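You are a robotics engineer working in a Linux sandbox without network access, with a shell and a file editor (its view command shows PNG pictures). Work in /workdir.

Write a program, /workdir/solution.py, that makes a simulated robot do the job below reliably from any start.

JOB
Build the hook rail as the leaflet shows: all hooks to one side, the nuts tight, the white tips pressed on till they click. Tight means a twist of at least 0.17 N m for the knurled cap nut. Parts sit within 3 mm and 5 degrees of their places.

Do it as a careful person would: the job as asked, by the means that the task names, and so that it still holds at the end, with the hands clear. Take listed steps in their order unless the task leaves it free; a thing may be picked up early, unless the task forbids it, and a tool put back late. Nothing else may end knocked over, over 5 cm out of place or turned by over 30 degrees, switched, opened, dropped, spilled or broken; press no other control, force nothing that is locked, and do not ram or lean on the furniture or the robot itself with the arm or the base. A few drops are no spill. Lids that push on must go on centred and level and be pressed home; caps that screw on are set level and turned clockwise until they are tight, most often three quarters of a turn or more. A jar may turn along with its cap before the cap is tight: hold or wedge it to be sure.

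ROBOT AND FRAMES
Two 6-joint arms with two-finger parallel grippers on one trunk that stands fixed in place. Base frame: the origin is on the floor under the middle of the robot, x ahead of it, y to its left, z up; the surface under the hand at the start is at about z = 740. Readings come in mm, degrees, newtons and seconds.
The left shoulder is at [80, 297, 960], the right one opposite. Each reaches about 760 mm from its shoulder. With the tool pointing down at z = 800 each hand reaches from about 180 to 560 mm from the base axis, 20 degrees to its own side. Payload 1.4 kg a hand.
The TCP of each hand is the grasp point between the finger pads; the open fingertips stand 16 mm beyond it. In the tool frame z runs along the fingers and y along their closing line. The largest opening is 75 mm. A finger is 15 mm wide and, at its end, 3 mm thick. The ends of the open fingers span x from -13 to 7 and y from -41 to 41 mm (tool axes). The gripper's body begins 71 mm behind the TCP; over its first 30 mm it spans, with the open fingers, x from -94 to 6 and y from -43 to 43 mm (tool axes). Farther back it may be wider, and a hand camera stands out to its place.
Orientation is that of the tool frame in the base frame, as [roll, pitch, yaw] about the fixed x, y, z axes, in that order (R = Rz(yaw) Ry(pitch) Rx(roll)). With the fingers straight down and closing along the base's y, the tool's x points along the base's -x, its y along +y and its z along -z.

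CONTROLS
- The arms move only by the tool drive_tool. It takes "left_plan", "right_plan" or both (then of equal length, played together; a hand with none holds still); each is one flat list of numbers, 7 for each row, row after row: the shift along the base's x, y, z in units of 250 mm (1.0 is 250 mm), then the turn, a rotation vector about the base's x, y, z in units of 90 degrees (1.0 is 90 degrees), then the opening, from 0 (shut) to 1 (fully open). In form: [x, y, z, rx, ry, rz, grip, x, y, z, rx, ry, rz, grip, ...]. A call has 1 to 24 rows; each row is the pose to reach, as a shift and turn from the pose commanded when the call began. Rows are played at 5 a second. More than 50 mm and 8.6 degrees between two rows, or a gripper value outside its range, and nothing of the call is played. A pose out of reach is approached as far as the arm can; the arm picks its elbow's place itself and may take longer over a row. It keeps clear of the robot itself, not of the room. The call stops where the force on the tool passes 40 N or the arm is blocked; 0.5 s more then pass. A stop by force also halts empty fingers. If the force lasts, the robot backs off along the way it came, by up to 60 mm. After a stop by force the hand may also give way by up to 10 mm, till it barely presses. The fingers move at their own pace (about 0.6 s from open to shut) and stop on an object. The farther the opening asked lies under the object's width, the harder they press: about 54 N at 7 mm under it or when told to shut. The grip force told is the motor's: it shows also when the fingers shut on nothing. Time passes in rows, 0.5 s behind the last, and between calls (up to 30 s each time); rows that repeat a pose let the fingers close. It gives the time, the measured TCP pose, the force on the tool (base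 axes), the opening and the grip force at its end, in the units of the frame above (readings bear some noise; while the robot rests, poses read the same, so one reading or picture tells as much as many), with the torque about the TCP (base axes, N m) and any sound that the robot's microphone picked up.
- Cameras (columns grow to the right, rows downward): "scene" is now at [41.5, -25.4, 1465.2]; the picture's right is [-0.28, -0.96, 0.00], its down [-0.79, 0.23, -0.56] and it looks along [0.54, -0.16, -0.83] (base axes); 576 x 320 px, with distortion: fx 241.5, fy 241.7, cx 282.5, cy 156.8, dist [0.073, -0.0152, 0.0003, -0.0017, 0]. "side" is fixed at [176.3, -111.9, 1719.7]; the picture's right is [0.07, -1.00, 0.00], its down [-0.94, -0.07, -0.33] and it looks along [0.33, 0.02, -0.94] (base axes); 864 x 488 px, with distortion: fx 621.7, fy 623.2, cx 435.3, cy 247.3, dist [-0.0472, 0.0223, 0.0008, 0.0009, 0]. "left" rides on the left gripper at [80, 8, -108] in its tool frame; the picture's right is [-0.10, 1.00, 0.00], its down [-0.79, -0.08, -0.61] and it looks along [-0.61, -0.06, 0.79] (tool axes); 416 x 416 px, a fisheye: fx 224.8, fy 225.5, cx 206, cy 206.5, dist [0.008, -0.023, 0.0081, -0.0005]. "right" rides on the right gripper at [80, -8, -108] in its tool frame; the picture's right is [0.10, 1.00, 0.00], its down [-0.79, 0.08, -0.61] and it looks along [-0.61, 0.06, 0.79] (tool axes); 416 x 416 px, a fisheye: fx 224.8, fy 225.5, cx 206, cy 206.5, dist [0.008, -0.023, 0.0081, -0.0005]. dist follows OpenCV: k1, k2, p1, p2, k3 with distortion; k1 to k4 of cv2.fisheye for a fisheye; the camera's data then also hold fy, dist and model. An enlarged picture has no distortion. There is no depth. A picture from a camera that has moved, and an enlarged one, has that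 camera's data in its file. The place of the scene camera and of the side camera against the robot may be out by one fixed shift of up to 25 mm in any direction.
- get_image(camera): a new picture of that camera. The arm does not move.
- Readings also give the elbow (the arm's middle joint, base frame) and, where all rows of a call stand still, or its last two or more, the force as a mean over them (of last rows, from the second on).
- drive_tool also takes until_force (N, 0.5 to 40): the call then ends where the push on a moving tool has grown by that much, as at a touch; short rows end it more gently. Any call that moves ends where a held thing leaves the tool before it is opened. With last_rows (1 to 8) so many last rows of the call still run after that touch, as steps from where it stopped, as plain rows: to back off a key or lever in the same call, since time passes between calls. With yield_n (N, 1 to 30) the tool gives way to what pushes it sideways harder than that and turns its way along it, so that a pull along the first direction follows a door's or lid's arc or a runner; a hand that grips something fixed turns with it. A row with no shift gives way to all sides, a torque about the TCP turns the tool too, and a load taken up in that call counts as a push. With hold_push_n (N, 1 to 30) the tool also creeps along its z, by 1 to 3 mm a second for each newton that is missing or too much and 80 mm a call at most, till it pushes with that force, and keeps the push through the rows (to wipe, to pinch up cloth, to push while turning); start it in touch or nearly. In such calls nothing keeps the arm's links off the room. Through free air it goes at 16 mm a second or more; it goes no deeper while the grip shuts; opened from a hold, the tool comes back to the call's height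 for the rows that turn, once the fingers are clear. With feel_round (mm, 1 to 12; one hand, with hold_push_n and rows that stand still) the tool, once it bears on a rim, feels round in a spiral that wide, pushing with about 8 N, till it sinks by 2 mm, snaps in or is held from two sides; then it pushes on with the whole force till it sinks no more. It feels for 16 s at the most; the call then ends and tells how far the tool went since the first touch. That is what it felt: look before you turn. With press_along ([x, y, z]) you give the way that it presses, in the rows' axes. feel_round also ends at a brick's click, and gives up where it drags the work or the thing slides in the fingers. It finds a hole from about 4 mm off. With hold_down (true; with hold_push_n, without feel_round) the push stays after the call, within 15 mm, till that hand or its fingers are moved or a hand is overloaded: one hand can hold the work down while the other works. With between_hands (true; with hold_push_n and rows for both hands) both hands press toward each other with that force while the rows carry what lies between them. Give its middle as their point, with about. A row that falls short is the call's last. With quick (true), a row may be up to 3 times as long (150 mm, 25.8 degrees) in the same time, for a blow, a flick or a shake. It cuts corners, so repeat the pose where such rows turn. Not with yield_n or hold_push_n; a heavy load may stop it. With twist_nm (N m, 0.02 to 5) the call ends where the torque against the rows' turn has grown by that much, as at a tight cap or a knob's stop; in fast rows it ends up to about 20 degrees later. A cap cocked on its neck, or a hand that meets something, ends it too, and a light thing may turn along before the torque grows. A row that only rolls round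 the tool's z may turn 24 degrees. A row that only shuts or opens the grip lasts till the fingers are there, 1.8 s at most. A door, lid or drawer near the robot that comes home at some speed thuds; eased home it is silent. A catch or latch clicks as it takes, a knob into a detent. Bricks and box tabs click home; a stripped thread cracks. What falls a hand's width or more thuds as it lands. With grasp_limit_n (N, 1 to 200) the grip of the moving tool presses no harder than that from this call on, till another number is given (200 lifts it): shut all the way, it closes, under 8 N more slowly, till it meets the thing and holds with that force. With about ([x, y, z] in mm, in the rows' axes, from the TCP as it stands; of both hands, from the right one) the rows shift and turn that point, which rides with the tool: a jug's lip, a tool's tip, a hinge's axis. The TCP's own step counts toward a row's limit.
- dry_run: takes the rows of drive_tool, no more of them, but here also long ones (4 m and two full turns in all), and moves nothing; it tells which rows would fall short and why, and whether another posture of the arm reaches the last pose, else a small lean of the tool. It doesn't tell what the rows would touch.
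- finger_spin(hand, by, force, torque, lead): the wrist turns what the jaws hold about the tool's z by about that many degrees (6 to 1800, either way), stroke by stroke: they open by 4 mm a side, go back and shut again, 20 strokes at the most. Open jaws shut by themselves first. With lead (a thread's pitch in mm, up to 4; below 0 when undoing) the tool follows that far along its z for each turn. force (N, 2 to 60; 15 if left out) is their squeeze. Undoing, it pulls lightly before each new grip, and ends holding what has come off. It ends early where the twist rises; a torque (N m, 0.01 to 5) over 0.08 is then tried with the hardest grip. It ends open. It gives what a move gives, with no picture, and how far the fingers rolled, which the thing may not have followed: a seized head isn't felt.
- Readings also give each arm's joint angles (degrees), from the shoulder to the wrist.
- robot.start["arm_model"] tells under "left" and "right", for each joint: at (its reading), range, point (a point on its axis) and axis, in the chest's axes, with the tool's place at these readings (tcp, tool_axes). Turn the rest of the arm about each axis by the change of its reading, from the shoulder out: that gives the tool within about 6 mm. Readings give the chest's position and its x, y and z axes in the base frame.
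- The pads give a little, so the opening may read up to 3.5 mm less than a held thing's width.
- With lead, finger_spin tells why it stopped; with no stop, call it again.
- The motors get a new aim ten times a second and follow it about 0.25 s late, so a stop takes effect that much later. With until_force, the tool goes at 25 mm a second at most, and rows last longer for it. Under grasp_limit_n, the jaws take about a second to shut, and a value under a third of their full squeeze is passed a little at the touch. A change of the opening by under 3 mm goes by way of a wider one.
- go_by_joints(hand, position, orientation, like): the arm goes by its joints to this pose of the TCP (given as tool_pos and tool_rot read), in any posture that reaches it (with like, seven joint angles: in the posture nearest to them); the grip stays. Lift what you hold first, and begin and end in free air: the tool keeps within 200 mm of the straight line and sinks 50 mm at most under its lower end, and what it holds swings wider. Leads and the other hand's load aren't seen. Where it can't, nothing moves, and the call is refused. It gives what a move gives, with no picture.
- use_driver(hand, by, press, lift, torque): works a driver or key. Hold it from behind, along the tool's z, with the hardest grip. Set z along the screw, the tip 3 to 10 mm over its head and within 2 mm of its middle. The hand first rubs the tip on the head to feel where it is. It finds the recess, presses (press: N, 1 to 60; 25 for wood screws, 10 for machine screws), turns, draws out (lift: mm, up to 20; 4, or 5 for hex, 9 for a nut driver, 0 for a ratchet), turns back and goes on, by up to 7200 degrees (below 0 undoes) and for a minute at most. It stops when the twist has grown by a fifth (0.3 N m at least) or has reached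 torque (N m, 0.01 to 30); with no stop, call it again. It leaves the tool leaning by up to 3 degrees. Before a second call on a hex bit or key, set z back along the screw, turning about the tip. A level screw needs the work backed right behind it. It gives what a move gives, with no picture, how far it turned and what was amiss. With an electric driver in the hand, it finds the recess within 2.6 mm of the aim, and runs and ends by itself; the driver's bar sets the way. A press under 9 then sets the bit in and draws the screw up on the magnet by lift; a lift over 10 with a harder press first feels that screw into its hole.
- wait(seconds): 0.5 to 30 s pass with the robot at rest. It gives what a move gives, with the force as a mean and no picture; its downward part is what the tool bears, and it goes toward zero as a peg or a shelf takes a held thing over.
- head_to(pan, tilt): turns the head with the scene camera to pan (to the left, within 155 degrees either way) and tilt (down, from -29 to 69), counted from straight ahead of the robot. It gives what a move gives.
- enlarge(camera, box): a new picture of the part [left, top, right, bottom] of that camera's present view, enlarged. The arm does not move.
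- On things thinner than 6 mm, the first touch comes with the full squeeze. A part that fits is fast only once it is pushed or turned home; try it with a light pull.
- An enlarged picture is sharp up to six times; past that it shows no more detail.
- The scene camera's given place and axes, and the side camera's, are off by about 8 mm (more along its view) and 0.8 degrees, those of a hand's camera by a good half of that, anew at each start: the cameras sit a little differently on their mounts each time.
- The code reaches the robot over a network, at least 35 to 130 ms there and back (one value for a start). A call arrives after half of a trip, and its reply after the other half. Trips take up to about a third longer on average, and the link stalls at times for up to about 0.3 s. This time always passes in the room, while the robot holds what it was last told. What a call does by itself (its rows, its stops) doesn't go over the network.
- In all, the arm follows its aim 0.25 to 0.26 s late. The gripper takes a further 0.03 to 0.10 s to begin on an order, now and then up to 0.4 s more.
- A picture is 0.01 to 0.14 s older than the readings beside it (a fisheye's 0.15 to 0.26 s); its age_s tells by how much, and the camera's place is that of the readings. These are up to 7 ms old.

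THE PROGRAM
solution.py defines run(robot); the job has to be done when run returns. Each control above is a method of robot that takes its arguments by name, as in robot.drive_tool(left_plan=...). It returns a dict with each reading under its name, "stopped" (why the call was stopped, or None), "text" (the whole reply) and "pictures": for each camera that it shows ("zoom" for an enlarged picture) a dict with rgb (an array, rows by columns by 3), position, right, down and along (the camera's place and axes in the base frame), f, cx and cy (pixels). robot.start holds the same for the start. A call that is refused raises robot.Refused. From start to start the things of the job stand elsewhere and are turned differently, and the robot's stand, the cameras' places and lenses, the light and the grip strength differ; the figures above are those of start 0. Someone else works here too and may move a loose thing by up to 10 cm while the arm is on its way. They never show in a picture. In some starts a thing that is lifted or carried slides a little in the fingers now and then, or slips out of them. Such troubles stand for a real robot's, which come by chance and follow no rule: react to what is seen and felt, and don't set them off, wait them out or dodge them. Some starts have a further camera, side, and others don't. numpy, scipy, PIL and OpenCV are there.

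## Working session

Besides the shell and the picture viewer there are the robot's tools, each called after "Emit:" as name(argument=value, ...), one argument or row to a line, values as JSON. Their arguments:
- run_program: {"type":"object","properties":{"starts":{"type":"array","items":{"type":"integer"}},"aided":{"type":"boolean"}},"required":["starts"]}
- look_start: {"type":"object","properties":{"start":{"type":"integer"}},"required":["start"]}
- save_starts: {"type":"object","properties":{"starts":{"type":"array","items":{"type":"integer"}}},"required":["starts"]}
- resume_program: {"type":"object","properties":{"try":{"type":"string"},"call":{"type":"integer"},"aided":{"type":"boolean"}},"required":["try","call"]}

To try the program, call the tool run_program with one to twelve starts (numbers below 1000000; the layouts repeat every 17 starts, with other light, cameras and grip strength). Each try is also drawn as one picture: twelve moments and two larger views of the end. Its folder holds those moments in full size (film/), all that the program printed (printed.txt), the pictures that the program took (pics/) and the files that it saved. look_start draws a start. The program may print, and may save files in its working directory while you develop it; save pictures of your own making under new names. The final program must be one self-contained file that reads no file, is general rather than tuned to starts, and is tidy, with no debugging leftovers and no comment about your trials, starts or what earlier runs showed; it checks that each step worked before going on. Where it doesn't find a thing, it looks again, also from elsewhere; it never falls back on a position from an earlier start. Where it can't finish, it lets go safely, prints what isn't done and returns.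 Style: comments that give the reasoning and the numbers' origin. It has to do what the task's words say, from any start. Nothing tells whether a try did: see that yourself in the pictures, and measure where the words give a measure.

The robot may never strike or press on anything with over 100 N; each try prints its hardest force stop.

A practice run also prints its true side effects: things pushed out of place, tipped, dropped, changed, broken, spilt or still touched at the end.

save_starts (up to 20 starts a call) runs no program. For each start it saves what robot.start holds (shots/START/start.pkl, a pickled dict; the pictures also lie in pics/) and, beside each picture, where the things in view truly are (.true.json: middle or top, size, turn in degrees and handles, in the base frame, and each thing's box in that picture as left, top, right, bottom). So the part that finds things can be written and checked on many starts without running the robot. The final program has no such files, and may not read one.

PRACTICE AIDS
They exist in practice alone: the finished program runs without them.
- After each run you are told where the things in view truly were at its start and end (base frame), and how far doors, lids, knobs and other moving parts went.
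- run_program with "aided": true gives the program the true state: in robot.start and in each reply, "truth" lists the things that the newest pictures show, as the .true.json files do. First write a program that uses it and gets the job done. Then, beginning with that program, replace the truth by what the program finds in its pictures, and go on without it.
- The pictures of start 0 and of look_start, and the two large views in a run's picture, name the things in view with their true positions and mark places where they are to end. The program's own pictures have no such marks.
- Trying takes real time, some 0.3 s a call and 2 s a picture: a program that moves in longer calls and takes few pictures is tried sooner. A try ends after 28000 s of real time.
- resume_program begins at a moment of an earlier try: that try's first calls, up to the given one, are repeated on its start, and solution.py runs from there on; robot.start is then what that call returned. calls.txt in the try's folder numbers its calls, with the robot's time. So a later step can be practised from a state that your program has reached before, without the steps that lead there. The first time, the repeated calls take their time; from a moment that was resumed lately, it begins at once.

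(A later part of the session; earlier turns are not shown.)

```bash
cd /workdir && python3 strip.py final.py && sed -n 1,420p final.py
```

```text
undefined set()
unused defs set() imports set() names {'attempts'}
unused attrs set()
unused in candidates {'total'}
unused in edges {'eye'}
2225 lines; over 125: [1085, 1177, 1226, 1325, 1476, 1849, 1914, 1952, 2047, 2048] over 120: 22
import contextlib
import copy
import functools
import itertools

import numpy as np
import cv2
from scipy.spatial import ConvexHull
from scipy.optimize import least_squares
from scipy.spatial.transform import Rotation


# ---------------------------------------------------------------- geometry
# All lengths are in mm, all angles in degrees.

UP = np.array([0.0, 0.0, 1.0])
DOWN = np.diag([-1.0, 1.0, -1.0])    # tool axes: fingers down, camera toward the robot
TABLE = 740.0                        # the calibration makes this the table's height


def norm(v):
    return np.sqrt(np.einsum("...i,...i", v, v))


def unit(v):
    return v / np.maximum(norm(v), 1e-9)[..., None]


def wrap(angle, period=360.0):
    return (angle + period / 2) % period - period / 2


def heading(v):
    return np.degrees(np.arctan2(v[..., 1], v[..., 0]))


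def flat(angle):
    """Level unit vector with this heading."""
    a = np.radians(angle)
    return np.stack([np.cos(a), np.sin(a), 0 * a], -1)


def turn(axis, angle):
    """Rotation about x (0), y (1) or z (2); takes arrays of angles too."""
    a = np.radians(np.asarray(angle, float))
    i, j = (axis + 1) % 3, (axis + 2) % 3
    m = np.zeros(a.shape + (3, 3))
    m[..., axis, axis] = 1
    m[..., i, i] = m[..., j, j] = np.cos(a)
    m[..., j, i] = np.sin(a)
    m[..., i, j] = -np.sin(a)
    return m


def from_rotvec(v):
    return Rotation.from_rotvec(v, degrees=True).as_matrix()


def to_rotvec(m):
    return Rotation.from_matrix(m).as_rotvec(degrees=True)


def between(origin, end, step, angle):
    """Poses from the origin straight to the end, at most `step` and `angle` apart."""
    shift, swing = end[0] - origin[0], to_rotvec(end[1] @ origin[1].T)
    count = int(max(1, np.ceil(norm(shift) / step), np.ceil(norm(swing) / angle)))
    return [(origin[0] + shift * s, from_rotvec(swing * s) @ origin[1]) for s in np.arange(1, count + 1) / count]


def attitude(yaw, tilt=0.0, roll=0.0):
    """Tool axes. yaw: where the camera looks; tilt swings the fingers that way,
    about their closing line; roll lifts one end of the closing line."""
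    return turn(2, yaw) @ turn(0, roll) @ turn(1, -np.asarray(tilt, float)) @ DOWN


# ---------------------------------------------------------------- kinematics
# Link lengths as robot.start["arm_model"] gives them; both arms are alike.

SHOULDER_OUT, UPPER_ARM, FOREARM = 20.0, 264.0, float(np.hypot(245, 60))
FOREARM_KINK = float(np.degrees(np.arctan2(60, 245)))
WRIST_LINK = 74.0
WRIST_TO_TCP = np.array([44.0, 0.0, 166.3])      # tool axes
# Joint ranges: pan, shoulder, elbow, wrist pitch, wrist yaw (0 = straight), roll.
# The elbow stays bent: a stretched arm reads its joints' friction as a force of 40 N.
JOINT_LOW = np.array([-120.0, -60.0, FOREARM_KINK + 14, -88.0, -88.0, -118.0])
JOINT_HIGH = np.array([120.0, 118.0, 165.0, 88.0, 88.0, 118.0])


def forward(q):
    """TCP position (from the top of the pan axis) and tool axes for joint angles q."""
    upper = np.radians(q[..., 1])
    fore = np.radians(q[..., 1] + q[..., 2] - FOREARM_KINK)
    pitch = q[..., 1] + q[..., 2] + q[..., 3]
    link = np.radians(pitch)
    out = SHOULDER_OUT + UPPER_ARM * np.sin(upper) + FOREARM * np.sin(fore) + WRIST_LINK * np.sin(link)
    up = UPPER_ARM * np.cos(upper) + FOREARM * np.cos(fore) + WRIST_LINK * np.cos(link)
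    axes = turn(2, q[..., 0]) @ turn(1, pitch - 180) @ turn(0, q[..., 4]) @ turn(2, q[..., 5]) @ DOWN
    return flat(q[..., 0]) * out[..., None] + UP * up[..., None] + axes @ WRIST_TO_TCP, axes


def inverse(pos, axes):
    """Joint angles, elbow up. Out of reach, the elbow comes out under its lower end."""
    wrist = pos - axes @ WRIST_TO_TCP
    pan = heading(wrist)
    local = turn(2, -pan) @ axes
    pitch = np.degrees(np.arctan2(local[..., 0, 2], local[..., 2, 2])) % 360
    yaw = np.degrees(np.arcsin(np.clip(local[..., 1, 2], -1, 1)))
    rest = turn(0, -yaw) @ turn(1, 180 - pitch) @ local @ DOWN
    out = norm(wrist[..., :2]) - SHOULDER_OUT - WRIST_LINK * np.sin(np.radians(pitch))
    up = wrist[..., 2] - WRIST_LINK * np.cos(np.radians(pitch))
    cos_bend = (out ** 2 + up ** 2 - UPPER_ARM ** 2 - FOREARM ** 2) / (2 * UPPER_ARM * FOREARM)
    bend = np.arccos(np.clip(cos_bend, -1, 1))
    shoulder = np.degrees(np.arctan2(out, up)
                          - np.arctan2(FOREARM * np.sin(bend), UPPER_ARM + FOREARM * np.cos(bend)))
    elbow = np.degrees(bend) + FOREARM_KINK - 100 * np.maximum(cos_bend - 1, 0)
    return np.stack([pan, shoulder, elbow, pitch - shoulder - elbow, yaw, heading(rest[..., 0])], -1)


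# ---------------------------------------------------------------- shapes
# Every thing is a few convex solids. Each has `edges` to look for in a picture, `points`
# all over it, and a `gap` to other points, which tells what hides or would touch what.

def segment(start, end, step):
    """Points along a straight edge, each followed by the edge's direction."""
    count = max(1, int(round(norm(end - start) / step)))
    points = start + np.outer((np.arange(count) + 0.5) / count, end - start)
    return np.c_[points, np.tile(unit(end - start), (count, 1))]


def circle(radius, height, step):
    around = np.linspace(0, 360, max(8, int(2 * np.pi * radius / step)), endpoint=False)
    return np.c_[flat(around) * radius + UP * height, flat(around + 90)]


class Lathe:
    """A turned solid: (radius, height) pairs from its foot up, and the radii of the holes
    in its foot and top. On a smooth one only the outline shows, on the others every rim."""

    def __init__(self, profile, at=(0, 0, 0), bores=(0, 0), smooth=False, flutes=()):
        self.radii, self.heights = np.array(profile, float).T
        self.at, self.bores, self.smooth, self.flutes = np.array(at, float), bores, smooth, flutes

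    def points(self):
        heights = np.union1d(self.heights, np.arange(self.heights[0] + 5, self.heights[-1] - 2, 5))
        return np.concatenate([circle(np.interp(z, self.heights, self.radii), z, 4.0)[:, :3] for z in heights]) + self.at

    def gap(self, points):
        local = points - self.at
        z = local[..., 2]
        return np.maximum(norm(local[..., :2]) - np.interp(z, self.heights, self.radii),
                          np.maximum(self.heights[0] - z, z - self.heights[-1]))

    def edges(self, eye, step):
        eye = eye - self.at
        r, z = self.radii, self.heights
        # A face is seen where the cosine of the angle from the eye's side exceeds its limit.
        limits = (r[:-1] - (z[:-1] - eye[2]) * np.diff(r) / np.diff(z)) / norm(eye[:2])
        limits = np.r_[2 * np.sign(eye[2] - z[0]), limits, 2 * np.sign(z[-1] - eye[2])]
        found = [circle(bore, height, step) for bore, height in zip(self.bores, z[[0, -1]]) if bore]
        found += [segment(flat(a) * r[0] + UP * (z[0] + 2), flat(a) * r[1] + UP * z[1], step) for a in self.flutes]
        for i in range(len(r)):
            rim = circle(r[i], z[i], step)
            cosine = rim[:, :2] @ unit(eye[:2]) / r[i]
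            below, above = cosine > limits[i], cosine > limits[i + 1]
            found.append(rim[below ^ above if self.smooth else below | above])
            if abs(limits[i + 1]) < 1:
                for way in flat(heading(eye) + np.degrees(np.arccos(limits[i + 1])) * np.array([-1, 1])):
                    found.append(segment(way * r[i] + UP * z[i], way * r[i + 1] + UP * z[i + 1], step))
        return np.concatenate(found) + np.r_[self.at, 0, 0, 0]


class Hull:
    """The convex solid round these corners."""

    def __init__(self, corners):
        self.hull = ConvexHull(corners)
        self.corners, self.planes = self.hull.points, np.unique(self.hull.equations.round(6), axis=0)

    def creases(self):
        faces, normals = self.hull.simplices, self.hull.equations[:, :3]
        return [self.corners[np.intersect1d(faces[a], faces[b])] for a, others in enumerate(self.hull.neighbors)
                for b in others if a < b and normals[a] @ normals[b] < 0.99]

    def points(self):
        return np.r_[self.corners, self.edges(None, 5.0)[:, :3]]

    def gap(self, points):
        heights = self.planes[:, :3] @ points.reshape(-1, 3).T + self.planes[:, 3:]
        return heights.max(0).reshape(points.shape[:-1])

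    def edges(self, eye, step):
        return np.concatenate([segment(a, b, step) for a, b in self.creases])


class Drilled:
    """A flat solid with upright holes through it."""

    def __init__(self, solid, places, radius):
        self.solid, self.places, self.radius, self.points = solid, places, radius, solid.points

    def gap(self, points):
        to_hole = norm(points[..., None, :2] - self.places[:, :2]).min(-1)
        return np.maximum(self.solid.gap(points), self.radius - to_hole)

    def edges(self, eye, step):
        # The rims are drawn closer than the long edges, since they alone tell the lengthwise place.
        rims = [circle(self.radius, z, step / 2) + np.r_[place, 0, 0, 0]
                for z in np.unique(self.solid.corners[:, 2]) for place in self.places]
        return np.concatenate([self.solid.edges(eye, step)] + rims)


class Posed:
    """A solid that is turned and shifted."""

    def __init__(self, solid, pos, axes):
        self.solid, self.pos, self.axes = solid, np.array(pos, float), axes
        self.points = solid.points @ axes.T + self.pos

    def gap(self, points):
        return self.solid.gap((points - self.pos) @ self.axes)

    def edges(self, eye, step):
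        found = self.solid.edges((eye - self.pos) @ self.axes, step)
        return np.c_[found[:, :3] @ self.axes.T + self.pos, found[:, 3:] @ self.axes.T]


def block(xs, ys, zs):
    return Hull([(x, y, z) for x in xs for y in ys for z in zs])


def fingers(opening, length):
    """The last `length` mm of both fingers, in tool axes. As the hand's camera shows them,
    they are straight on its side, and widen and thicken evenly from a flat end."""
    return [Hull([(x, side * ((opening + PAD_GIVE) / 2 + y), FINGERTIP - back) for back in (0, length)
                  for x in (7, -4.2 - 0.9 * back) for y in (0, 2.75 + 0.173 * back)]) for side in (-1, 1)]


# The parts' sizes, measured in enlarged pictures. A part's origin is in the middle of
# its foot (a hook's: under its hub); a hook's prong lies along x, the rail along y.
FINGERTIP = 16.0
PAD_GIVE = 1.3           # the opening reads this much under the gap between the fingers
PAD = np.array([(x, 0, FINGERTIP - back) for back in np.arange(0, 12, 0.5)
                for x in np.linspace(7, -4.2 - 0.9 * back, 24)])      # points all over a pad's end
STUD_PLACES = np.outer([127.5, 42.5, -42.5, -127.5], [0, 1, 0])
STUD_TOP = 56.0
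PRONG = np.array([46.3, 0.0, 0.0])
PRONG_TOP, HUB_TOP = 40.0, 16.0


def stud(at):
    return [Lathe([(4, 8), (4, 39)], at, smooth=True), Lathe([(4, 38.7), (4, 54.4), (2.9, STUD_TOP)], at)]


def cap_nut(at, flutes=()):
    return [Lathe([(10.7, 0), (10.9, 15.3)], at, (4.6, 0), True, flutes), Lathe([(10.9, 16.6), (8, 21.6), (7.3, 22)], at)]


HOOK_ARM = [Lathe([(3.5, 13), (3.5, 38.8), (2.4, PRONG_TOP)], PRONG),                  # prong, bend and rod
            Posed(Lathe([(3.5, -1.3), (3.5, 8.7)], smooth=True), (41, 0, 7.7), turn(1, 45)),
            Posed(Lathe([(3.5, 8), (3.5, 41.3)], smooth=True), (0, 0, 7.7), turn(1, 90))]
HOOK_BODY = [Lathe([(10, 4.3), (10, 15), (9, HUB_TOP)], bores=(4.6, 4.6))] + [           # hub, saddle and lips
    block((side * inner, side * 19), (-11, 11), zs) for side in (-1, 1) for inner, zs in ((5.5, (4, 7.7)), (15.5, (0.3, 4)))]
SHAPES = {
    "stud": stud((0, 0, 0)),
    "plate": [block((-30, 30), (-170, 170), (0, 8))] + [solid for at in STUD_PLACES for solid in stud(at)],
    "bar": [Drilled(block((-15, 15), (-170, 170), (0, 6)), STUD_PLACES, 4.7)],
    "spacer": [Lathe([(10, 0), (10, 16)], bores=(5.6, 5.6))],
    "nut": cap_nut((0, 0, 0)),
    "tip": [Lathe([(7.5, 0), (7.5, 12.6), (6.1, 14.6), (4, 16)], bores=(4.2, 0), smooth=True)],
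    "hook": HOOK_ARM + HOOK_BODY,
}

# How a dropped part can come to rest, from its convex hull and centre of mass. In the part's
# own axes: what points down, the line to grip along and the point to grip at; then that
# point's height. The shape is built over that point, with y as the line and its top toward x.
RESTS = {
    "lying spacer": ((1, 0, 0), (0, 1, 0), (0, 0, 10), 9.7),
    "lying nut": ((1, 0, 0), (0, 1, 0), (0, 0, 11), 10.8),
    "lying tip": ((1, 0, 0), (0, 1, 0), (0, 0, 9), 7.4),
    "left-lying hook": ((0, 0.98, 0.21), (-1, 0, 0), (0, -8, 5), 19.4),
    "right-lying hook": ((0, -0.98, 0.21), (1, 0, 0), (0, 8, 5), 19.4),
    "upturned nut": ((0, 0, 1), (0, 1, 0), (0, 0, 8), 14.0),
    "upturned tip": ((0, 0, 1), (0, 1, 0), (0, 0, 6), 10.0),
    "upturned hook": ((-0.41, 0, 0.91), (0, -1, 0), (0, 0, 8), 11.3),
}


def fallen(kind, down, line, point, height):
    up = -unit(np.array(down, float))
    axes = np.array([np.cross(line, up), line, up])
    # A standing nut's flutes mirror the table and don't show; on top of a lying one they glitter.
    solids = cap_nut((0, 0, 0), range(150, 211, 15)) if kind == "lying nut" else SHAPES[kind.split()[-1]]
    return [Posed(solid, UP * height - axes @ point, axes) for solid in solids]


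SHAPES.update({kind: fallen(kind, *rest) for kind, rest in RESTS.items()})
SHAPES["fallen bar"] = SHAPES["bar"]     # anywhere but flat on its rest, at any roll
PART_KINDS = ("spacer", "nut", "tip", "hook", *RESTS)
ROUND = ("spacer", "nut", "tip", "upturned nut", "upturned tip")         # alike from all sides
SIGHT_STEPS = np.r_[0.5, 1, 2, 3, 4.5, 6:30:2, 30:100:4, 100:200:8]      # along a line of sight


class Thing:
    """Solids with a pose: a part, the fingers, or something in the way."""

    def __init__(self, kind, pos, axes=np.eye(3), solids=None):
        self.kind, self.pos, self.axes = kind, np.array(pos, float), axes
        self.solids = SHAPES[kind] if solids is None else solids
        self.match = 0.0

    def at(self, pos, axes=None):
        return Thing(self.kind, pos, self.axes if axes is None else axes, self.solids)

    def seen_from(self, pos, axes):
        """The same thing in the frame with this pose."""
        return self.at((self.pos - pos) @ axes, axes.T @ self.axes)

    def carried_by(self, pos, axes):
        return self.at(pos + axes @ self.pos, axes @ self.axes)

    def world(self, points):
        return points @ self.axes.T + self.pos

    def gap(self, points):
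        """About how far these points are from it; below 0 inside."""
        local = (points - self.pos) @ self.axes
        return functools.reduce(np.minimum, (solid.gap(local) for solid in self.solids))

    @property
    def sort(self):
        """What it is, however it lies."""
        return self.kind.split()[-1]

    @property
    def yaw(self):
        return heading(self.axes[:, 0])

    def skin(self):
        """Points along its edges, close enough that no finger fits between them."""
        return self.world(np.concatenate([solid.points for solid in self.solids]))

    def edges(self, eye, step, cover=()):
        """Points on the edges that show from there, and the edges' directions."""
        found = np.concatenate([solid.edges((eye - self.pos) @ self.axes, step) for solid in self.solids])
        points = self.world(found[:, :3])
        rays = points[:, None] + unit(eye - points)[:, None] * SIGHT_STEPS[:, None]
        seen = self.gap(rays).min(1) > -0.15
        for other in cover:
            seen &= other.gap(rays).min(1) > 0.7
        return points[seen], found[seen, 3:] @ self.axes.T


# ---------------------------------------------------------------- pictures

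class View:
    """A picture, its lens, and where its camera stood (axes: right, down, along)."""

    def __init__(self, picture):
        self.rgb = np.asarray(picture["rgb"])
        self.size = np.array(self.rgb.shape[1::-1])
        u, _, vt = np.linalg.svd(np.array([picture["right"], picture["down"], picture["along"]]).T)
        self.axes, self.pos = u @ vt, np.array(picture["position"], float)
        self.focal = np.array([picture["f"], picture.get("fy", picture["f"])], float)
        self.centre = np.array([picture["cx"], picture["cy"]], float)
        self.dist = picture.get("dist")
        self.fisheye = picture.get("model") == "fisheye"
        self.joints = self.tool = None            # a hand's picture: see Arm.place

    def pixels(self, points):
        seen = (points - self.pos) @ self.axes
        if self.fisheye:
            side = np.maximum(norm(seen[..., :2]), 1e-9)
            a = np.arctan2(side, seen[..., 2])
            bent = a * (1 + sum(k * a ** (2 * i + 2) for i, k in enumerate(self.dist)))
            xy = seen[..., :2] * (bent / side)[..., None]
        else:
            xy = seen[..., :2] / np.maximum(seen[..., 2:], 1e-3)
            if self.dist is not None:
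                r2 = np.minimum((xy ** 2).sum(-1, keepdims=True), 3.0)
                xy = xy * (1 + self.dist[0] * r2 + self.dist[1] * r2 ** 2)
        return xy * self.focal + self.centre

    def shows(self, pixels, border=2):
        inside = ((pixels >= border) & (pixels <= self.size - 1 - border)).all(-1)
        if self.fisheye:                          # the corners lie outside the lens's circle
            inside &= norm(pixels - self.centre) < 0.56 * self.size[0]
        return inside

    def box(self, points, least):
        """The box for enlarge that holds these points, at least that wide."""
        px = self.pixels(points)
        shape = self.size / self.size[0]
        width = min(max(least, *((px.max(0) - px.min(0)) / shape)), self.size[0])
        half = width * shape / 2
        middle = np.clip((px.max(0) + px.min(0)) / 2, half, self.size - half)
        return [int(round(v)) for v in (*(middle - half), *(middle + half))]

    def crop(self, points, margin):
        """The part that shows these points and that many pixels around them."""
        px = self.pixels(np.atleast_2d(points))
        low = np.clip(px.min(0) - margin, 0, self.size - 8).astype(int)
        high = np.clip(px.max(0) + margin, low + 8, self.size).astype(int)
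        part = copy.copy(self)
        part.rgb, part.size, part.centre = self.rgb[low[1]:high[1], low[0]:high[0]], high - low, self.centre - low
        return part


# ---------------------------------------------------------------- fitting a shape to a picture

DIRECTIONS = 12          # edge directions told apart in the coarse search
CLEAR_EDGE = 0.12        # a step of this share of the brightness counts as a full edge
DARK = 25.0              # added to the brightness, so that grain in black doesn't count


def outline(view, thing, step, cover):
    """The thing's edge points within the picture, their pixels and unit normals."""
```

```bash
cd /workdir && cat src/40_arm.py; sed -n 26,60p src/50_plan.py
```

```text
# ---------------------------------------------------------------- one arm

class Setback(Exception):
    """A step did not work out; the caller looks again and retries."""
    attempts = 1             # how many of a step's attempts it uses up


class Missing(Setback):
    """A part is nowhere on the table."""
    attempts = 3


class Gone(Setback):
    """A part is not where it was."""


# What the readings get wrong, and by about how much (one standard deviation): six joint offsets,
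# a shift of the base against the head camera's survey, a turn of the camera about the TCP, the sag
# of shoulder, elbow and wrist at full lever, a lean of the pan axis, and a change of FINGER_SHIFT.
ERROR_SIZES = np.array([0.6, 0.7, 0.7, 3, 2.5, 2.5] + [20, 20, 8] + [0.4] * 3 + [0.45] * 3 + [0.4, 0.25] + [0.8])
FINGER_SHIFT = -1.9      # the fingers' ends lie that far along the tool's x from where `fingers` draws them
FULL_OPENING = 75.0
ROWS, ROW_SHIFT, ROW_TURN = 24, 49.0, 8.55      # what drive_tool takes, with a little to spare
# The robot's own board, which hangs over the table's near edge, and the posts of arms and head
# on it. As dry_run tells, the robot lets no hand nearer to them than 13 mm, going by its readings.
BODY = Thing("body", (0, 0, 0), solids=[block((-150, 152), (-470, 470), (802, 885))] + [
    Lathe([(55, 880), (55, 1100)], (x, y, 0)) for x, y in ((60, 300), (60, -300), (-30, 0))])
BODY_ROOM = 13.0


def joint_errors(q, errors):
    levers = np.sin(np.radians(np.cumsum(q[..., 1:4], -1)))
    extra = np.zeros(q.shape) + errors[:6]
    extra[..., 1:4] += levers * errors[12:15]
    return extra


class Arm:
    """Moves one hand in true coordinates; the calibration turns them into readings."""

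    def __init__(self, robot, side):
        self.robot, self.side = robot, side
        model = robot.start["arm_model"][side]
        self.told_base = np.array([*model["point"][0][:2], model["point"][1][2]]) + robot.start["chest position"]
        self.errors = np.zeros(len(ERROR_SIZES))
        self.clicked = False
        self.note(robot.start)
        self.aim = self.read
        self.opening = FULL_OPENING
        self.lens = View(robot.start["pictures"][side])
        pos, axes = self.read
        self.mount = self.told_mount = (self.lens.pos - pos) @ axes, axes.T @ self.lens.axes
        self.sightings, self.touches, self.misfits = [], [], []
        # The part in the hand (in tool axes), the Grip on it, and how it stood on the table.
        self.load = self.hold = self.source = None

    # -- readings and calibration

    def note(self, reply):
        self.reply = reply
        self.clicked |= any(sound in reply["text"].partition("heard")[2] for sound in ("snap", "click"))
        get = lambda name: reply[self.side + "_" + name]
        self.read = np.array(get("tool_pos")), Rotation.from_euler("xyz", get("tool_rot"), degrees=True).as_matrix()
        self.width, self.force = get("width"), np.array(get("wrist_force"))

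    @property
    def base(self):
        """The top of the pan axis."""
        return self.told_base + self.errors[6:9]

    def true_pose(self, q, errors):
        (pos, axes), lean = forward(q + joint_errors(q, errors)), from_rotvec([*errors[15:17], 0])
        return (pos + axes[..., 0] * (FINGER_SHIFT + errors[17])) @ lean.T + self.told_base + errors[6:9], lean @ axes

    def camera_pose(self, pos, axes, errors):
        axes = axes @ from_rotvec(errors[9:12])
        return pos + axes @ self.mount[0], axes @ self.mount[1]

    def joints(self, pos, axes):
        """The joint readings that put the hand truly there."""
        lean = from_rotvec([*self.errors[15:17], 0])
        q = inverse((pos - self.base - axes[..., 0] * (FINGER_SHIFT + self.errors[17])) @ lean, lean.T @ axes)
        return q - joint_errors(q, self.errors)

    def slack(self, pos, axes):
        """Degrees to the nearest joint limit. The elbow counts half, since the last
        degrees before it is stretched out add next to no reach."""
        q = self.joints(pos, axes)
        room = np.minimum(q - JOINT_LOW, JOINT_HIGH - q)
        return (room * [1, 1, 0.5, 1, 1, 1]).min(-1)

    def strain(self, point):
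        """How far off the point is. Beyond 520 mm the hand has to lean and sees it at a slant, which counts fourfold."""
        reach = norm((point - self.base)[:2])
        return reach + 3 * max(reach - 520, 0)

    def to_reading(self, pos, axes):
        q = self.joints(pos, axes)
        q[..., 2] = np.maximum(q[..., 2], FOREARM_KINK + 3)      # out of reach: the nearest posture
        (read, read_axes), (true, true_axes) = forward(q), self.true_pose(q, self.errors)
        return pos + read + self.told_base - true, read_axes @ np.swapaxes(true_axes, -1, -2) @ axes

    def to_true(self, pos, axes):
        return self.true_pose(inverse(pos - self.told_base, axes), self.errors)

    @property
    def pose(self):
        return self.to_true(*self.read)

    @property
    def goal(self):
        return self.to_true(*self.aim)

    # -- motion

    def play(self, poses, opening=None, **options):
        """Drive through these true poses, a row each; tells why the call stopped."""
        if opening is not None:
            self.opening = float(np.clip(opening, 0, FULL_OPENING))
        way, longer = [self.aim], 3 if options.get("quick") else 1
        for end in zip(*self.to_reading(np.array([p for p, _ in poses]), np.array([a for _, a in poses]))):
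            way += between(way[-1], end, ROW_SHIFT * longer, ROW_TURN * longer)
        for first in range(0, len(way) - 1, ROWS):
            pos, axes = (np.array(column) for column in zip(*way[first:first + ROWS + 1]))
            rows = np.c_[(pos[1:] - pos[0]) / 250, to_rotvec(axes[1:] @ axes[0].T) / 90,
                         np.full(len(pos) - 1, self.opening / FULL_OPENING)]
            self.note(self.robot.drive_tool(**{self.side + "_plan": rows.ravel().tolist()}, **options))
            # A row that falls short ends the call too, but only the reply's text tells of that.
            stopped = self.reply["stopped"] or "out of reach" in self.reply["text"] and "a row fell short"
            self.aim = pos[-1], axes[-1]
            if stopped:
                # After a touch the aim stays on the rows' line; after other stops it is the reading.
                along = np.linspace(pos[:-1], pos[1:], 20, axis=1).reshape(-1, 3)
                nearest = norm(along - self.read[0]).argmin()
                self.aim = (along[nearest], axes[nearest // 20 + 1]) if "row's line" in stopped else self.read
                log_stop(self, stopped)
            if self.load and (self.width < 2 or stopped and "left the tool" in stopped):
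                lost, self.load = self.load, None
                raise Setback("a %s has slipped out of the hand" % lost.sort)
            if stopped:
                return stopped
        return None

    def line(self, pos, axes=None, step=30.0, origin=None):
        """Poses along the straight way to there, from the present aim if no origin is given."""
        origin = origin or self.goal
        return between(origin, (pos, origin[1] if axes is None else axes), step, 7.0)

    def arc(self, origin, target, step=35.0):
        """Poses that go round the pan axis, while reach, height and attitude change evenly."""
        ends = []
        for pos, axes in (origin, target):
            yaw, roll, pitch = Rotation.from_matrix(axes @ DOWN).as_euler("ZXY", degrees=True)
            bearing = heading(pos - self.base)
            ends.append([bearing, norm((pos - self.base)[:2]), pos[2], wrap(yaw - bearing), -pitch, roll])
        start, change = np.array(ends[0]), np.subtract(ends[1], ends[0])
        length = norm(change[:3] * [np.radians(max(ends[0][1], ends[1][1])), 1, 1])
        swing = norm(np.array([change[0] + change[3], change[4], change[5]]))
        count = int(np.ceil(max(length / step, swing / 7.0))) + 2
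        speed = np.minimum(np.minimum(np.arange(count), np.arange(count)[::-1]) * 0.4 + 0.35, 1.0)
        bearing, out, z, yaw, tilt, roll = (start + np.outer(np.cumsum(speed) / speed.sum(), change)).T
        points = self.base * [1, 1, 0] + flat(bearing) * out[:, None] + UP * z[:, None]
        return list(zip(points, attitude(bearing + yaw, tilt, roll)))

    def swing(self, origin, target):
        """Poses along which each joint turns evenly, so that none can meet its end on the way."""
        first, last = self.joints(*origin), self.joints(*target)
        steps = np.linspace(first, last, int(np.abs(last - first).max() / 3.5) + 2)[1:]
        return list(zip(*self.true_pose(steps, self.errors)))

    def move(self, pos, axes=None, step=30.0, **options):
        return self.play(self.line(pos, axes, step), **options)

    def settle(self, pos, axes):
        """Come to rest there. Friction and gear play leave the hand up to 2 mm behind,
        half of it unseen by the readings; a dying spiral leaves it within 0.4 mm."""
        spiral = [(pos + flat(120.0 * k) * 4.5 * 0.79 ** k, turn(2, (-0.79) ** k) @ axes) for k in range(10)]
        if self.play(self.line(pos, axes) + spiral + [(pos, axes)]):
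            raise Setback("the %s hand was stopped on its way" % self.side)
        # What is left is partly chance, and partly sag or a wrong idea of the robot's aim.
        miss, swing = self.read[0] - self.aim[0], to_rotvec(self.read[1] @ self.aim[1].T)
        share = 0.3 if norm(miss) < 3 and norm(swing) < 1 else 0.9
        self.aim = self.aim[0] + share * miss, from_rotvec(share * swing) @ self.aim[1]
        log("  settle", miss, swing)

    def lower(self, depth, force=5):
        """Straight down by at most `depth`, until something is touched."""
        return self.move(self.goal[0] - depth * UP, step=4.0, until_force=force)

    def feel_toward(self, pos):
        """Go toward there until something is touched; gives the readings at the touch, or None.
        The joints' friction can pass for a touch, so one counts only where a harder push gets no farther."""
        last = None
        for force in (5, 13, 13, 13, 13):
            if not self.move(pos, step=4.0, until_force=force):
                break
            log("table", self.pose[0], self.force)
            if last and norm(last[0] - self.read[0]) < 1.7:
                return last
            last = self.read
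        return None

    def grip(self, opening):
        self.play([self.goal], opening=opening)

    # -- its camera

    def place(self, view):
        """Give a hand camera's picture the true pose of its camera."""
        if view.joints is None:
            axes = view.axes @ self.told_mount[1].T
            view.joints = inverse(view.pos - axes @ self.told_mount[0] - self.told_base, axes)
        view.tool = self.true_pose(view.joints, self.errors)
        view.pos, view.axes = self.camera_pose(*view.tool, self.errors)
        return view

    def wide_view(self):
        return self.place(View(self.robot.get_image(camera=self.side)["pictures"][self.side]))

    def close_view(self, points, margin):
        """An enlarged picture of these points and that many mm around them."""
        self.lens.pos, self.lens.axes = self.camera_pose(*self.pose, self.errors)
        around = margin * np.array([[1, 0, 0], [-1, 0, 0], [0, 1, 0], [0, -1, 0]]) @ self.lens.axes.T
        box = self.lens.box((np.atleast_2d(points)[:, None] + around).reshape(-1, 3), self.lens.size[0] / 6)
        return self.place(View(self.robot.enlarge(camera=self.side, box=box)["pictures"]["zoom"]))

    def fingers_in(self, view):
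        return Thing("fingers", *view.tool, fingers(self.width, 80))

    def sees(self, point):
        """Whether the point is in the camera's field, and not behind the hand."""
        self.lens.pos, self.lens.axes = self.camera_pose(*self.pose, self.errors)
        ray = np.linspace(point, self.lens.pos, 80)
        hand = Thing("fingers", *self.pose, fingers(self.width, 87) + [block((-94, 6), (-43, 43), (-101, -71))])
        return self.lens.shows(self.lens.pixels(point), 18) and hand.gap(ray).min() > 5

    def find_fingers(self):
        """The camera sits up to 20 mm off its told place; the open fingertips tell the true one.
        Gives how well they match, and the camera's pose in tool axes."""
        ends, spread = np.array([[7, -40, 6], [7, 40, 6]]), [8, 8, 8, 0.4, 0.4, 0.4]
        view = self.close_view(self.pose[0] + ends @ self.pose[1].T, 26)
        guess = Thing("fingers", *view.tool, fingers(FULL_OPENING, 22))
        nearer = unit(view.pos - guess.pos)
        found = max((search(view, guess.at(guess.pos + mm * nearer), 22, grain=0.5, level=False)
                     for mm in range(-27, 28, 3)), key=lambda trial: trial.match)
        found = refine([view], found, spread, prior=guess)
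        log("fingers", self.side, (found.pos - guess.pos) @ guess.axes, found.match)
        views = [self.close_view(found.world(end), 20) for end in ends]
        found = refine(views, found, spread, prior=guess)
        log("fingers", self.side, (found.pos - guess.pos) @ guess.axes, to_rotvec(guess.axes.T @ found.axes), found.match)
        show(views[0], [found], "fingers")
        show(views[1], [found], "fingers")
        return found.match, ((view.pos - found.pos) @ found.axes, found.axes.T @ view.axes)

    def sight(self, view, point, spot, doubt):
        """Remember that the view shows this spot of the plate at that point, to within `doubt` degrees."""
        self.sightings.append((view.joints, (point - view.pos) @ view.axes, spot, doubt))

    def touch_table(self, pos):
        """Feel for the table with the fingertips, which should meet it with the hand at `pos`."""
        start, touch = self.goal[0], self.feel_toward(pos - 12 * UP)
        height = touch and self.to_true(*touch)[0][2] - pos[2]
        self.move(start)
        if touch and height > 9:         # more than the looks at the studs leave open
            raise Setback("the fingers met something that lies on the table")
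        if touch:
            self.touches.append(inverse(touch[0] - self.told_base, touch[1]))

    def calibrate(self, plate, play):
        """Find the errors with which all sightings agree, and the plate's pose, which may differ
        from the given one by about `play` mm and 0.7 times as many degrees. A single picture tells
        a direction well and a distance badly, hence the twentyfold doubt along the line of sight."""
        joints, seen, spots, doubts = (np.array(column) for column in zip(*self.sightings))
        rays, count = unit(seen), len(ERROR_SIZES)
        moved = lambda x: plate.at(plate.pos + play * x[:3] * [1, 1, 0.7], turn(2, 0.7 * play * x[3]) @ plate.axes)

        def misses(x):
            errors = x[:count] * ERROR_SIZES
            pos, axes = self.camera_pose(*self.true_pose(joints, errors), errors)
            miss = np.einsum("ni,nij->nj", moved(x[count:]).world(spots) - pos, axes) - seen
            miss = (miss - 0.95 * (miss * rays).sum(1)[:, None] * rays) / (np.radians(doubts) * norm(seen))[:, None]
            pos, axes = self.true_pose(np.reshape(self.touches, (-1, 6)), errors)
            over_table = pos[:, 2] + (axes[:, 2] @ PAD.T).min(1) - TABLE
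            return np.r_[(miss / (1 + (norm(miss)[:, None] / 3) ** 2) ** 0.25).ravel(), over_table / 0.5, x]

        fit = least_squares(misses, np.r_[self.errors / ERROR_SIZES, np.zeros(4)])
        self.errors = fit.x[:count] * ERROR_SIZES
        self.misfits = norm(fit.fun[:seen.size].reshape(-1, 3))
        return moved(fit.x[count:])

    # -- room for the hand

    @functools.cache
    def shape(self, opening):
        """The hand's solids in tool axes, from the task's figures and side views of it."""
        roots = [Hull([(x, side * (opening / 2 + y), FINGERTIP - back)
                       for back, far, thick in ((25, -27, 7.5), (70, -75, 22), (87, -94, 22))
                       for x in (7, far) for y in (0, thick)]) for side in (-1, 1)]
        corners = np.array([(x, y, z) for x in (-14, 14) for y in (-14, 14) for z in (-26, 2)])
        camera = Hull(corners @ self.told_mount[1].T + self.told_mount[0])
        strut, body = block((-20, 80), (-15, 15), (-125, -111)), block((-94, 8), (-45, 45), (-101, -71))
        return fingers(opening, 25) + roots + [camera, strut, body, block((-76, -12), (-32, 32), (-200, -101))]

    def clearance(self, poses, opening, things, load=None):
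        """The least gap in mm that hand and load leave at these poses to these things, or have to spare at the robot's body."""
        pos, axes = np.array([p for p, _ in poses]), np.array([a for _, a in poses])
        hand = Thing("hand", (0, 0, 0), solids=self.shape(opening))
        corners = np.concatenate([solid.corners for solid in hand.solids] + ([load.skin] if load else []))
        # The motor of the wrist's yaw stands 100 mm forward of the wrist and doesn't roll with the hand.
        q = self.joints(pos, axes)
        motor = 75 * (turn(2, q[:, 0]) @ turn(1, q[:, 1:4].sum(1) - 180))[:, :, 0] - axes @ WRIST_TO_TCP

        def gap(thing, pos, axes):
            if thing.gap(pos).min() > 300:
                return 100
            skin = thing.skin[None] - pos[:, None]
            return min(thing.gap(pos[:, None] + corners @ axes.transpose(0, 2, 1)).min(), thing.gap(pos + motor).min() - 42,
                       hand.gap((skin @ axes)[norm(skin) < 230]).min(initial=100))

        return min([gap(BODY, *self.to_reading(pos, axes)) - BODY_ROOM] + [gap(thing, pos, axes) for thing in things])
        self.width, low = HOLDS[hold]
        self.opening = self.width + 2 * SIDE_ROOM
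        self.axes = attitude(turned, tilt, roll)
        self.askew = abs(wrap(turned, 180)) * (hold == "hook")
        if hold == "hook":       # a tilted pad's corner fits into the saddle's notch, unless it is askew
            low += 0.6 if self.askew else -0.09 * abs(tilt)
        if hold == "flat bar":                   # the higher finger of a rolled hand has to reach its side too
            low -= 15 * np.tan(np.radians(abs(roll)))
        # The pad's lowest 4 mm go over the part's middle; beside that they would squeeze it out.
        pad = PAD @ self.axes.T
        lowest = pad[:, 2].min()
        self.pinch = PRONG * (hold == "prong") + [0, along, low + 3]
        self.pos = (self.pinch - pad[pad[:, 2] < lowest + 4].mean(0)) * [1, 1, 0] + UP * (low - lowest)
        self.cost = 2 * abs(tilt) + 4 * abs(roll) + abs(along) + self.askew + 60 * (hold in ("prong", "flat bar"))
        if hold == "bar on edge":
            self.axes = turn(1, -90) @ self.axes
            self.pos, self.pinch = (turn(1, -90) @ (point - 15 * UP) + 3 * UP for point in (self.pos, self.pinch))

    def like(self, other):
        return (self.hold, self.turned) == (other.hold, other.turned) and abs(self.tilt - other.tilt) < 8

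    def on(self, part):
        return part.world(self.pos), part.axes @ self.axes


def grips(kind, most, any_way=False):
    """The ways to hold a part with at most that tilt, the best first.
    With `any_way`, also those that serve only to move it."""
    tilts = [tilt for tilt in TILTS if abs(tilt) <= most]
    if kind in ROUND:
        found = [Grip(kind, tilt) for tilt in tilts]
    elif kind == "bar":      # across its middle, where it hangs level
        found = [Grip(kind, tilt, turned, roll) for tilt in range(-30, 21, 5) for turned in (-90, 90)
                 for roll in (0, -4, 4, -8, 8, -12, 12, -16, 16)]
    elif kind == "fallen bar":       # near enough to its middle that the pads keep it from swinging down
```

```bash
cd /workdir && for n in 1085 1177 1226 1325 1476 1849 1914 1952 2047 2048; do sed -n ${n}p final.py; done; echo; awk 'length>120 && length<=125 {print NR": "$0}' final.py; cat sub.py; head -12 src/10_kin.py
```

```text
        """The least gap in mm that hand and load leave at these poses to these things, or have to spare at the robot's body."""
    leaves the hand 52 degrees one way and 44 the other. 75 bring a part well past its tipping point, 96 a hook off its back."""
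        if min(heights[:2]) < min(self.margin, 1.5) or min(heights[2:]) < 4:         # the first two solids are the fingers' ends
            return next(pos for pos in pos - np.outer(range(120), unit(shift)) if ends.at(pos, axes).gap(part.skin).min() > 3)
            on_rest = (np.abs(level(bar, BAR_LIES).seen_from(self.blocks[0].pos, self.blocks[0].axes).pos) < (26, 80, 9)).all()
        ways = ((part, arm, self.shoving(arm, part)) for part in parts for arm in (self.right, self.left) if part.sort != "bar")
PECKS = [(0, 0), (1.5, 0), (-1.5, 0), (0, 1.5), (0, -1.5), (3, 0), (-3, 0), (1.7, 1.7), (-1.7, -1.7), (1.7, -1.7), (-1.7, 1.7)]
            slab = best_fit(view, slab, 3, [2, 0, 0, 0, 0, 1.5], (-2, -1, 0, 1, 2), cover + self.fitted + [arm.fingers_in(view)])
            arm.play([(here + flat(120.0 * k + 90 * attempt) * 2.5 * 0.8 ** k, turn(2, 2 * (-0.7) ** k) @ axes) for k in range(7)]
                     + [(here + flat(100.0 * attempt) * 0.8 * (attempt > 0), turn(2, rock * (0, 1, -1)[attempt % 3]) @ axes)])

146:         return np.concatenate([circle(np.interp(z, self.heights, self.radii), z, 4.0)[:, :3] for z in heights]) + self.at
258:     return [Lathe([(10.7, 0), (10.9, 15.3)], at, (4.6, 0), True, flutes), Lathe([(10.9, 16.6), (8, 21.6), (7.3, 22)], at)]
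265:     block((side * inner, side * 19), (-11, 11), zs) for side in (-1, 1) for inner, zs in ((5.5, (4, 7.7)), (15.5, (0.3, 4)))]
612:         x, y = np.meshgrid(np.arange(high[0], low[0], -MAP_GRAIN), np.arange(high[1], low[1], -MAP_GRAIN), indexing="ij")
670:                 if rise > -0.3 and all(min(bar.gap(thing.skin).min(), thing.gap(bar.skin).min()) > -1.5 for thing in things):
880:         """How far off the point is. Beyond 520 mm the hand has to lean and sees it at a slant, which counts fourfold."""
1097:             return min(thing.gap(pos[:, None] + corners @ axes.transpose(0, 2, 1)).min(), thing.gap(pos + motor).min() - 42,
1161:         found = [Grip(hold, tilt, turned, roll, along) for hold, most in (("bar", 15), ("flat bar", 25), ("bar on edge", 30))
1302:                     good[good] = [self.room_round(arm, tipping[k], shape.carried_by(points[i], axes), part) > self.margin
1580:         if mistaken(surplus + [part for part in self.loose if (sort, part.kind) == ("nut", "tip") and part not in surplus]):
1977:         change = likely @ rates.T @ np.linalg.solve(rates @ likely @ rates.T + 1.5 ** 2 * np.eye(2), (seen - expected)[:2])
1985:         top = self.plate.world(seat.pos * [1, 1, 0] + UP * (SEAT_HEIGHTS["hook"] + PRONG_TOP if kind == "tip" else STUD_TOP))
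def sub(f,a,b):
    f='/workdir/'+f;s=open(f).read();assert s.count(a)==1,(f,a,s.count(a));open(f,'w').write(s.replace(a,b))
import contextlib
import copy
import functools
import itertools

import numpy as np
import cv2
from scipy.spatial import ConvexHull
from scipy.optimize import least_squares
from scipy.spatial.transform import Rotation

# ---------------------------------------------------------------- geometry
```

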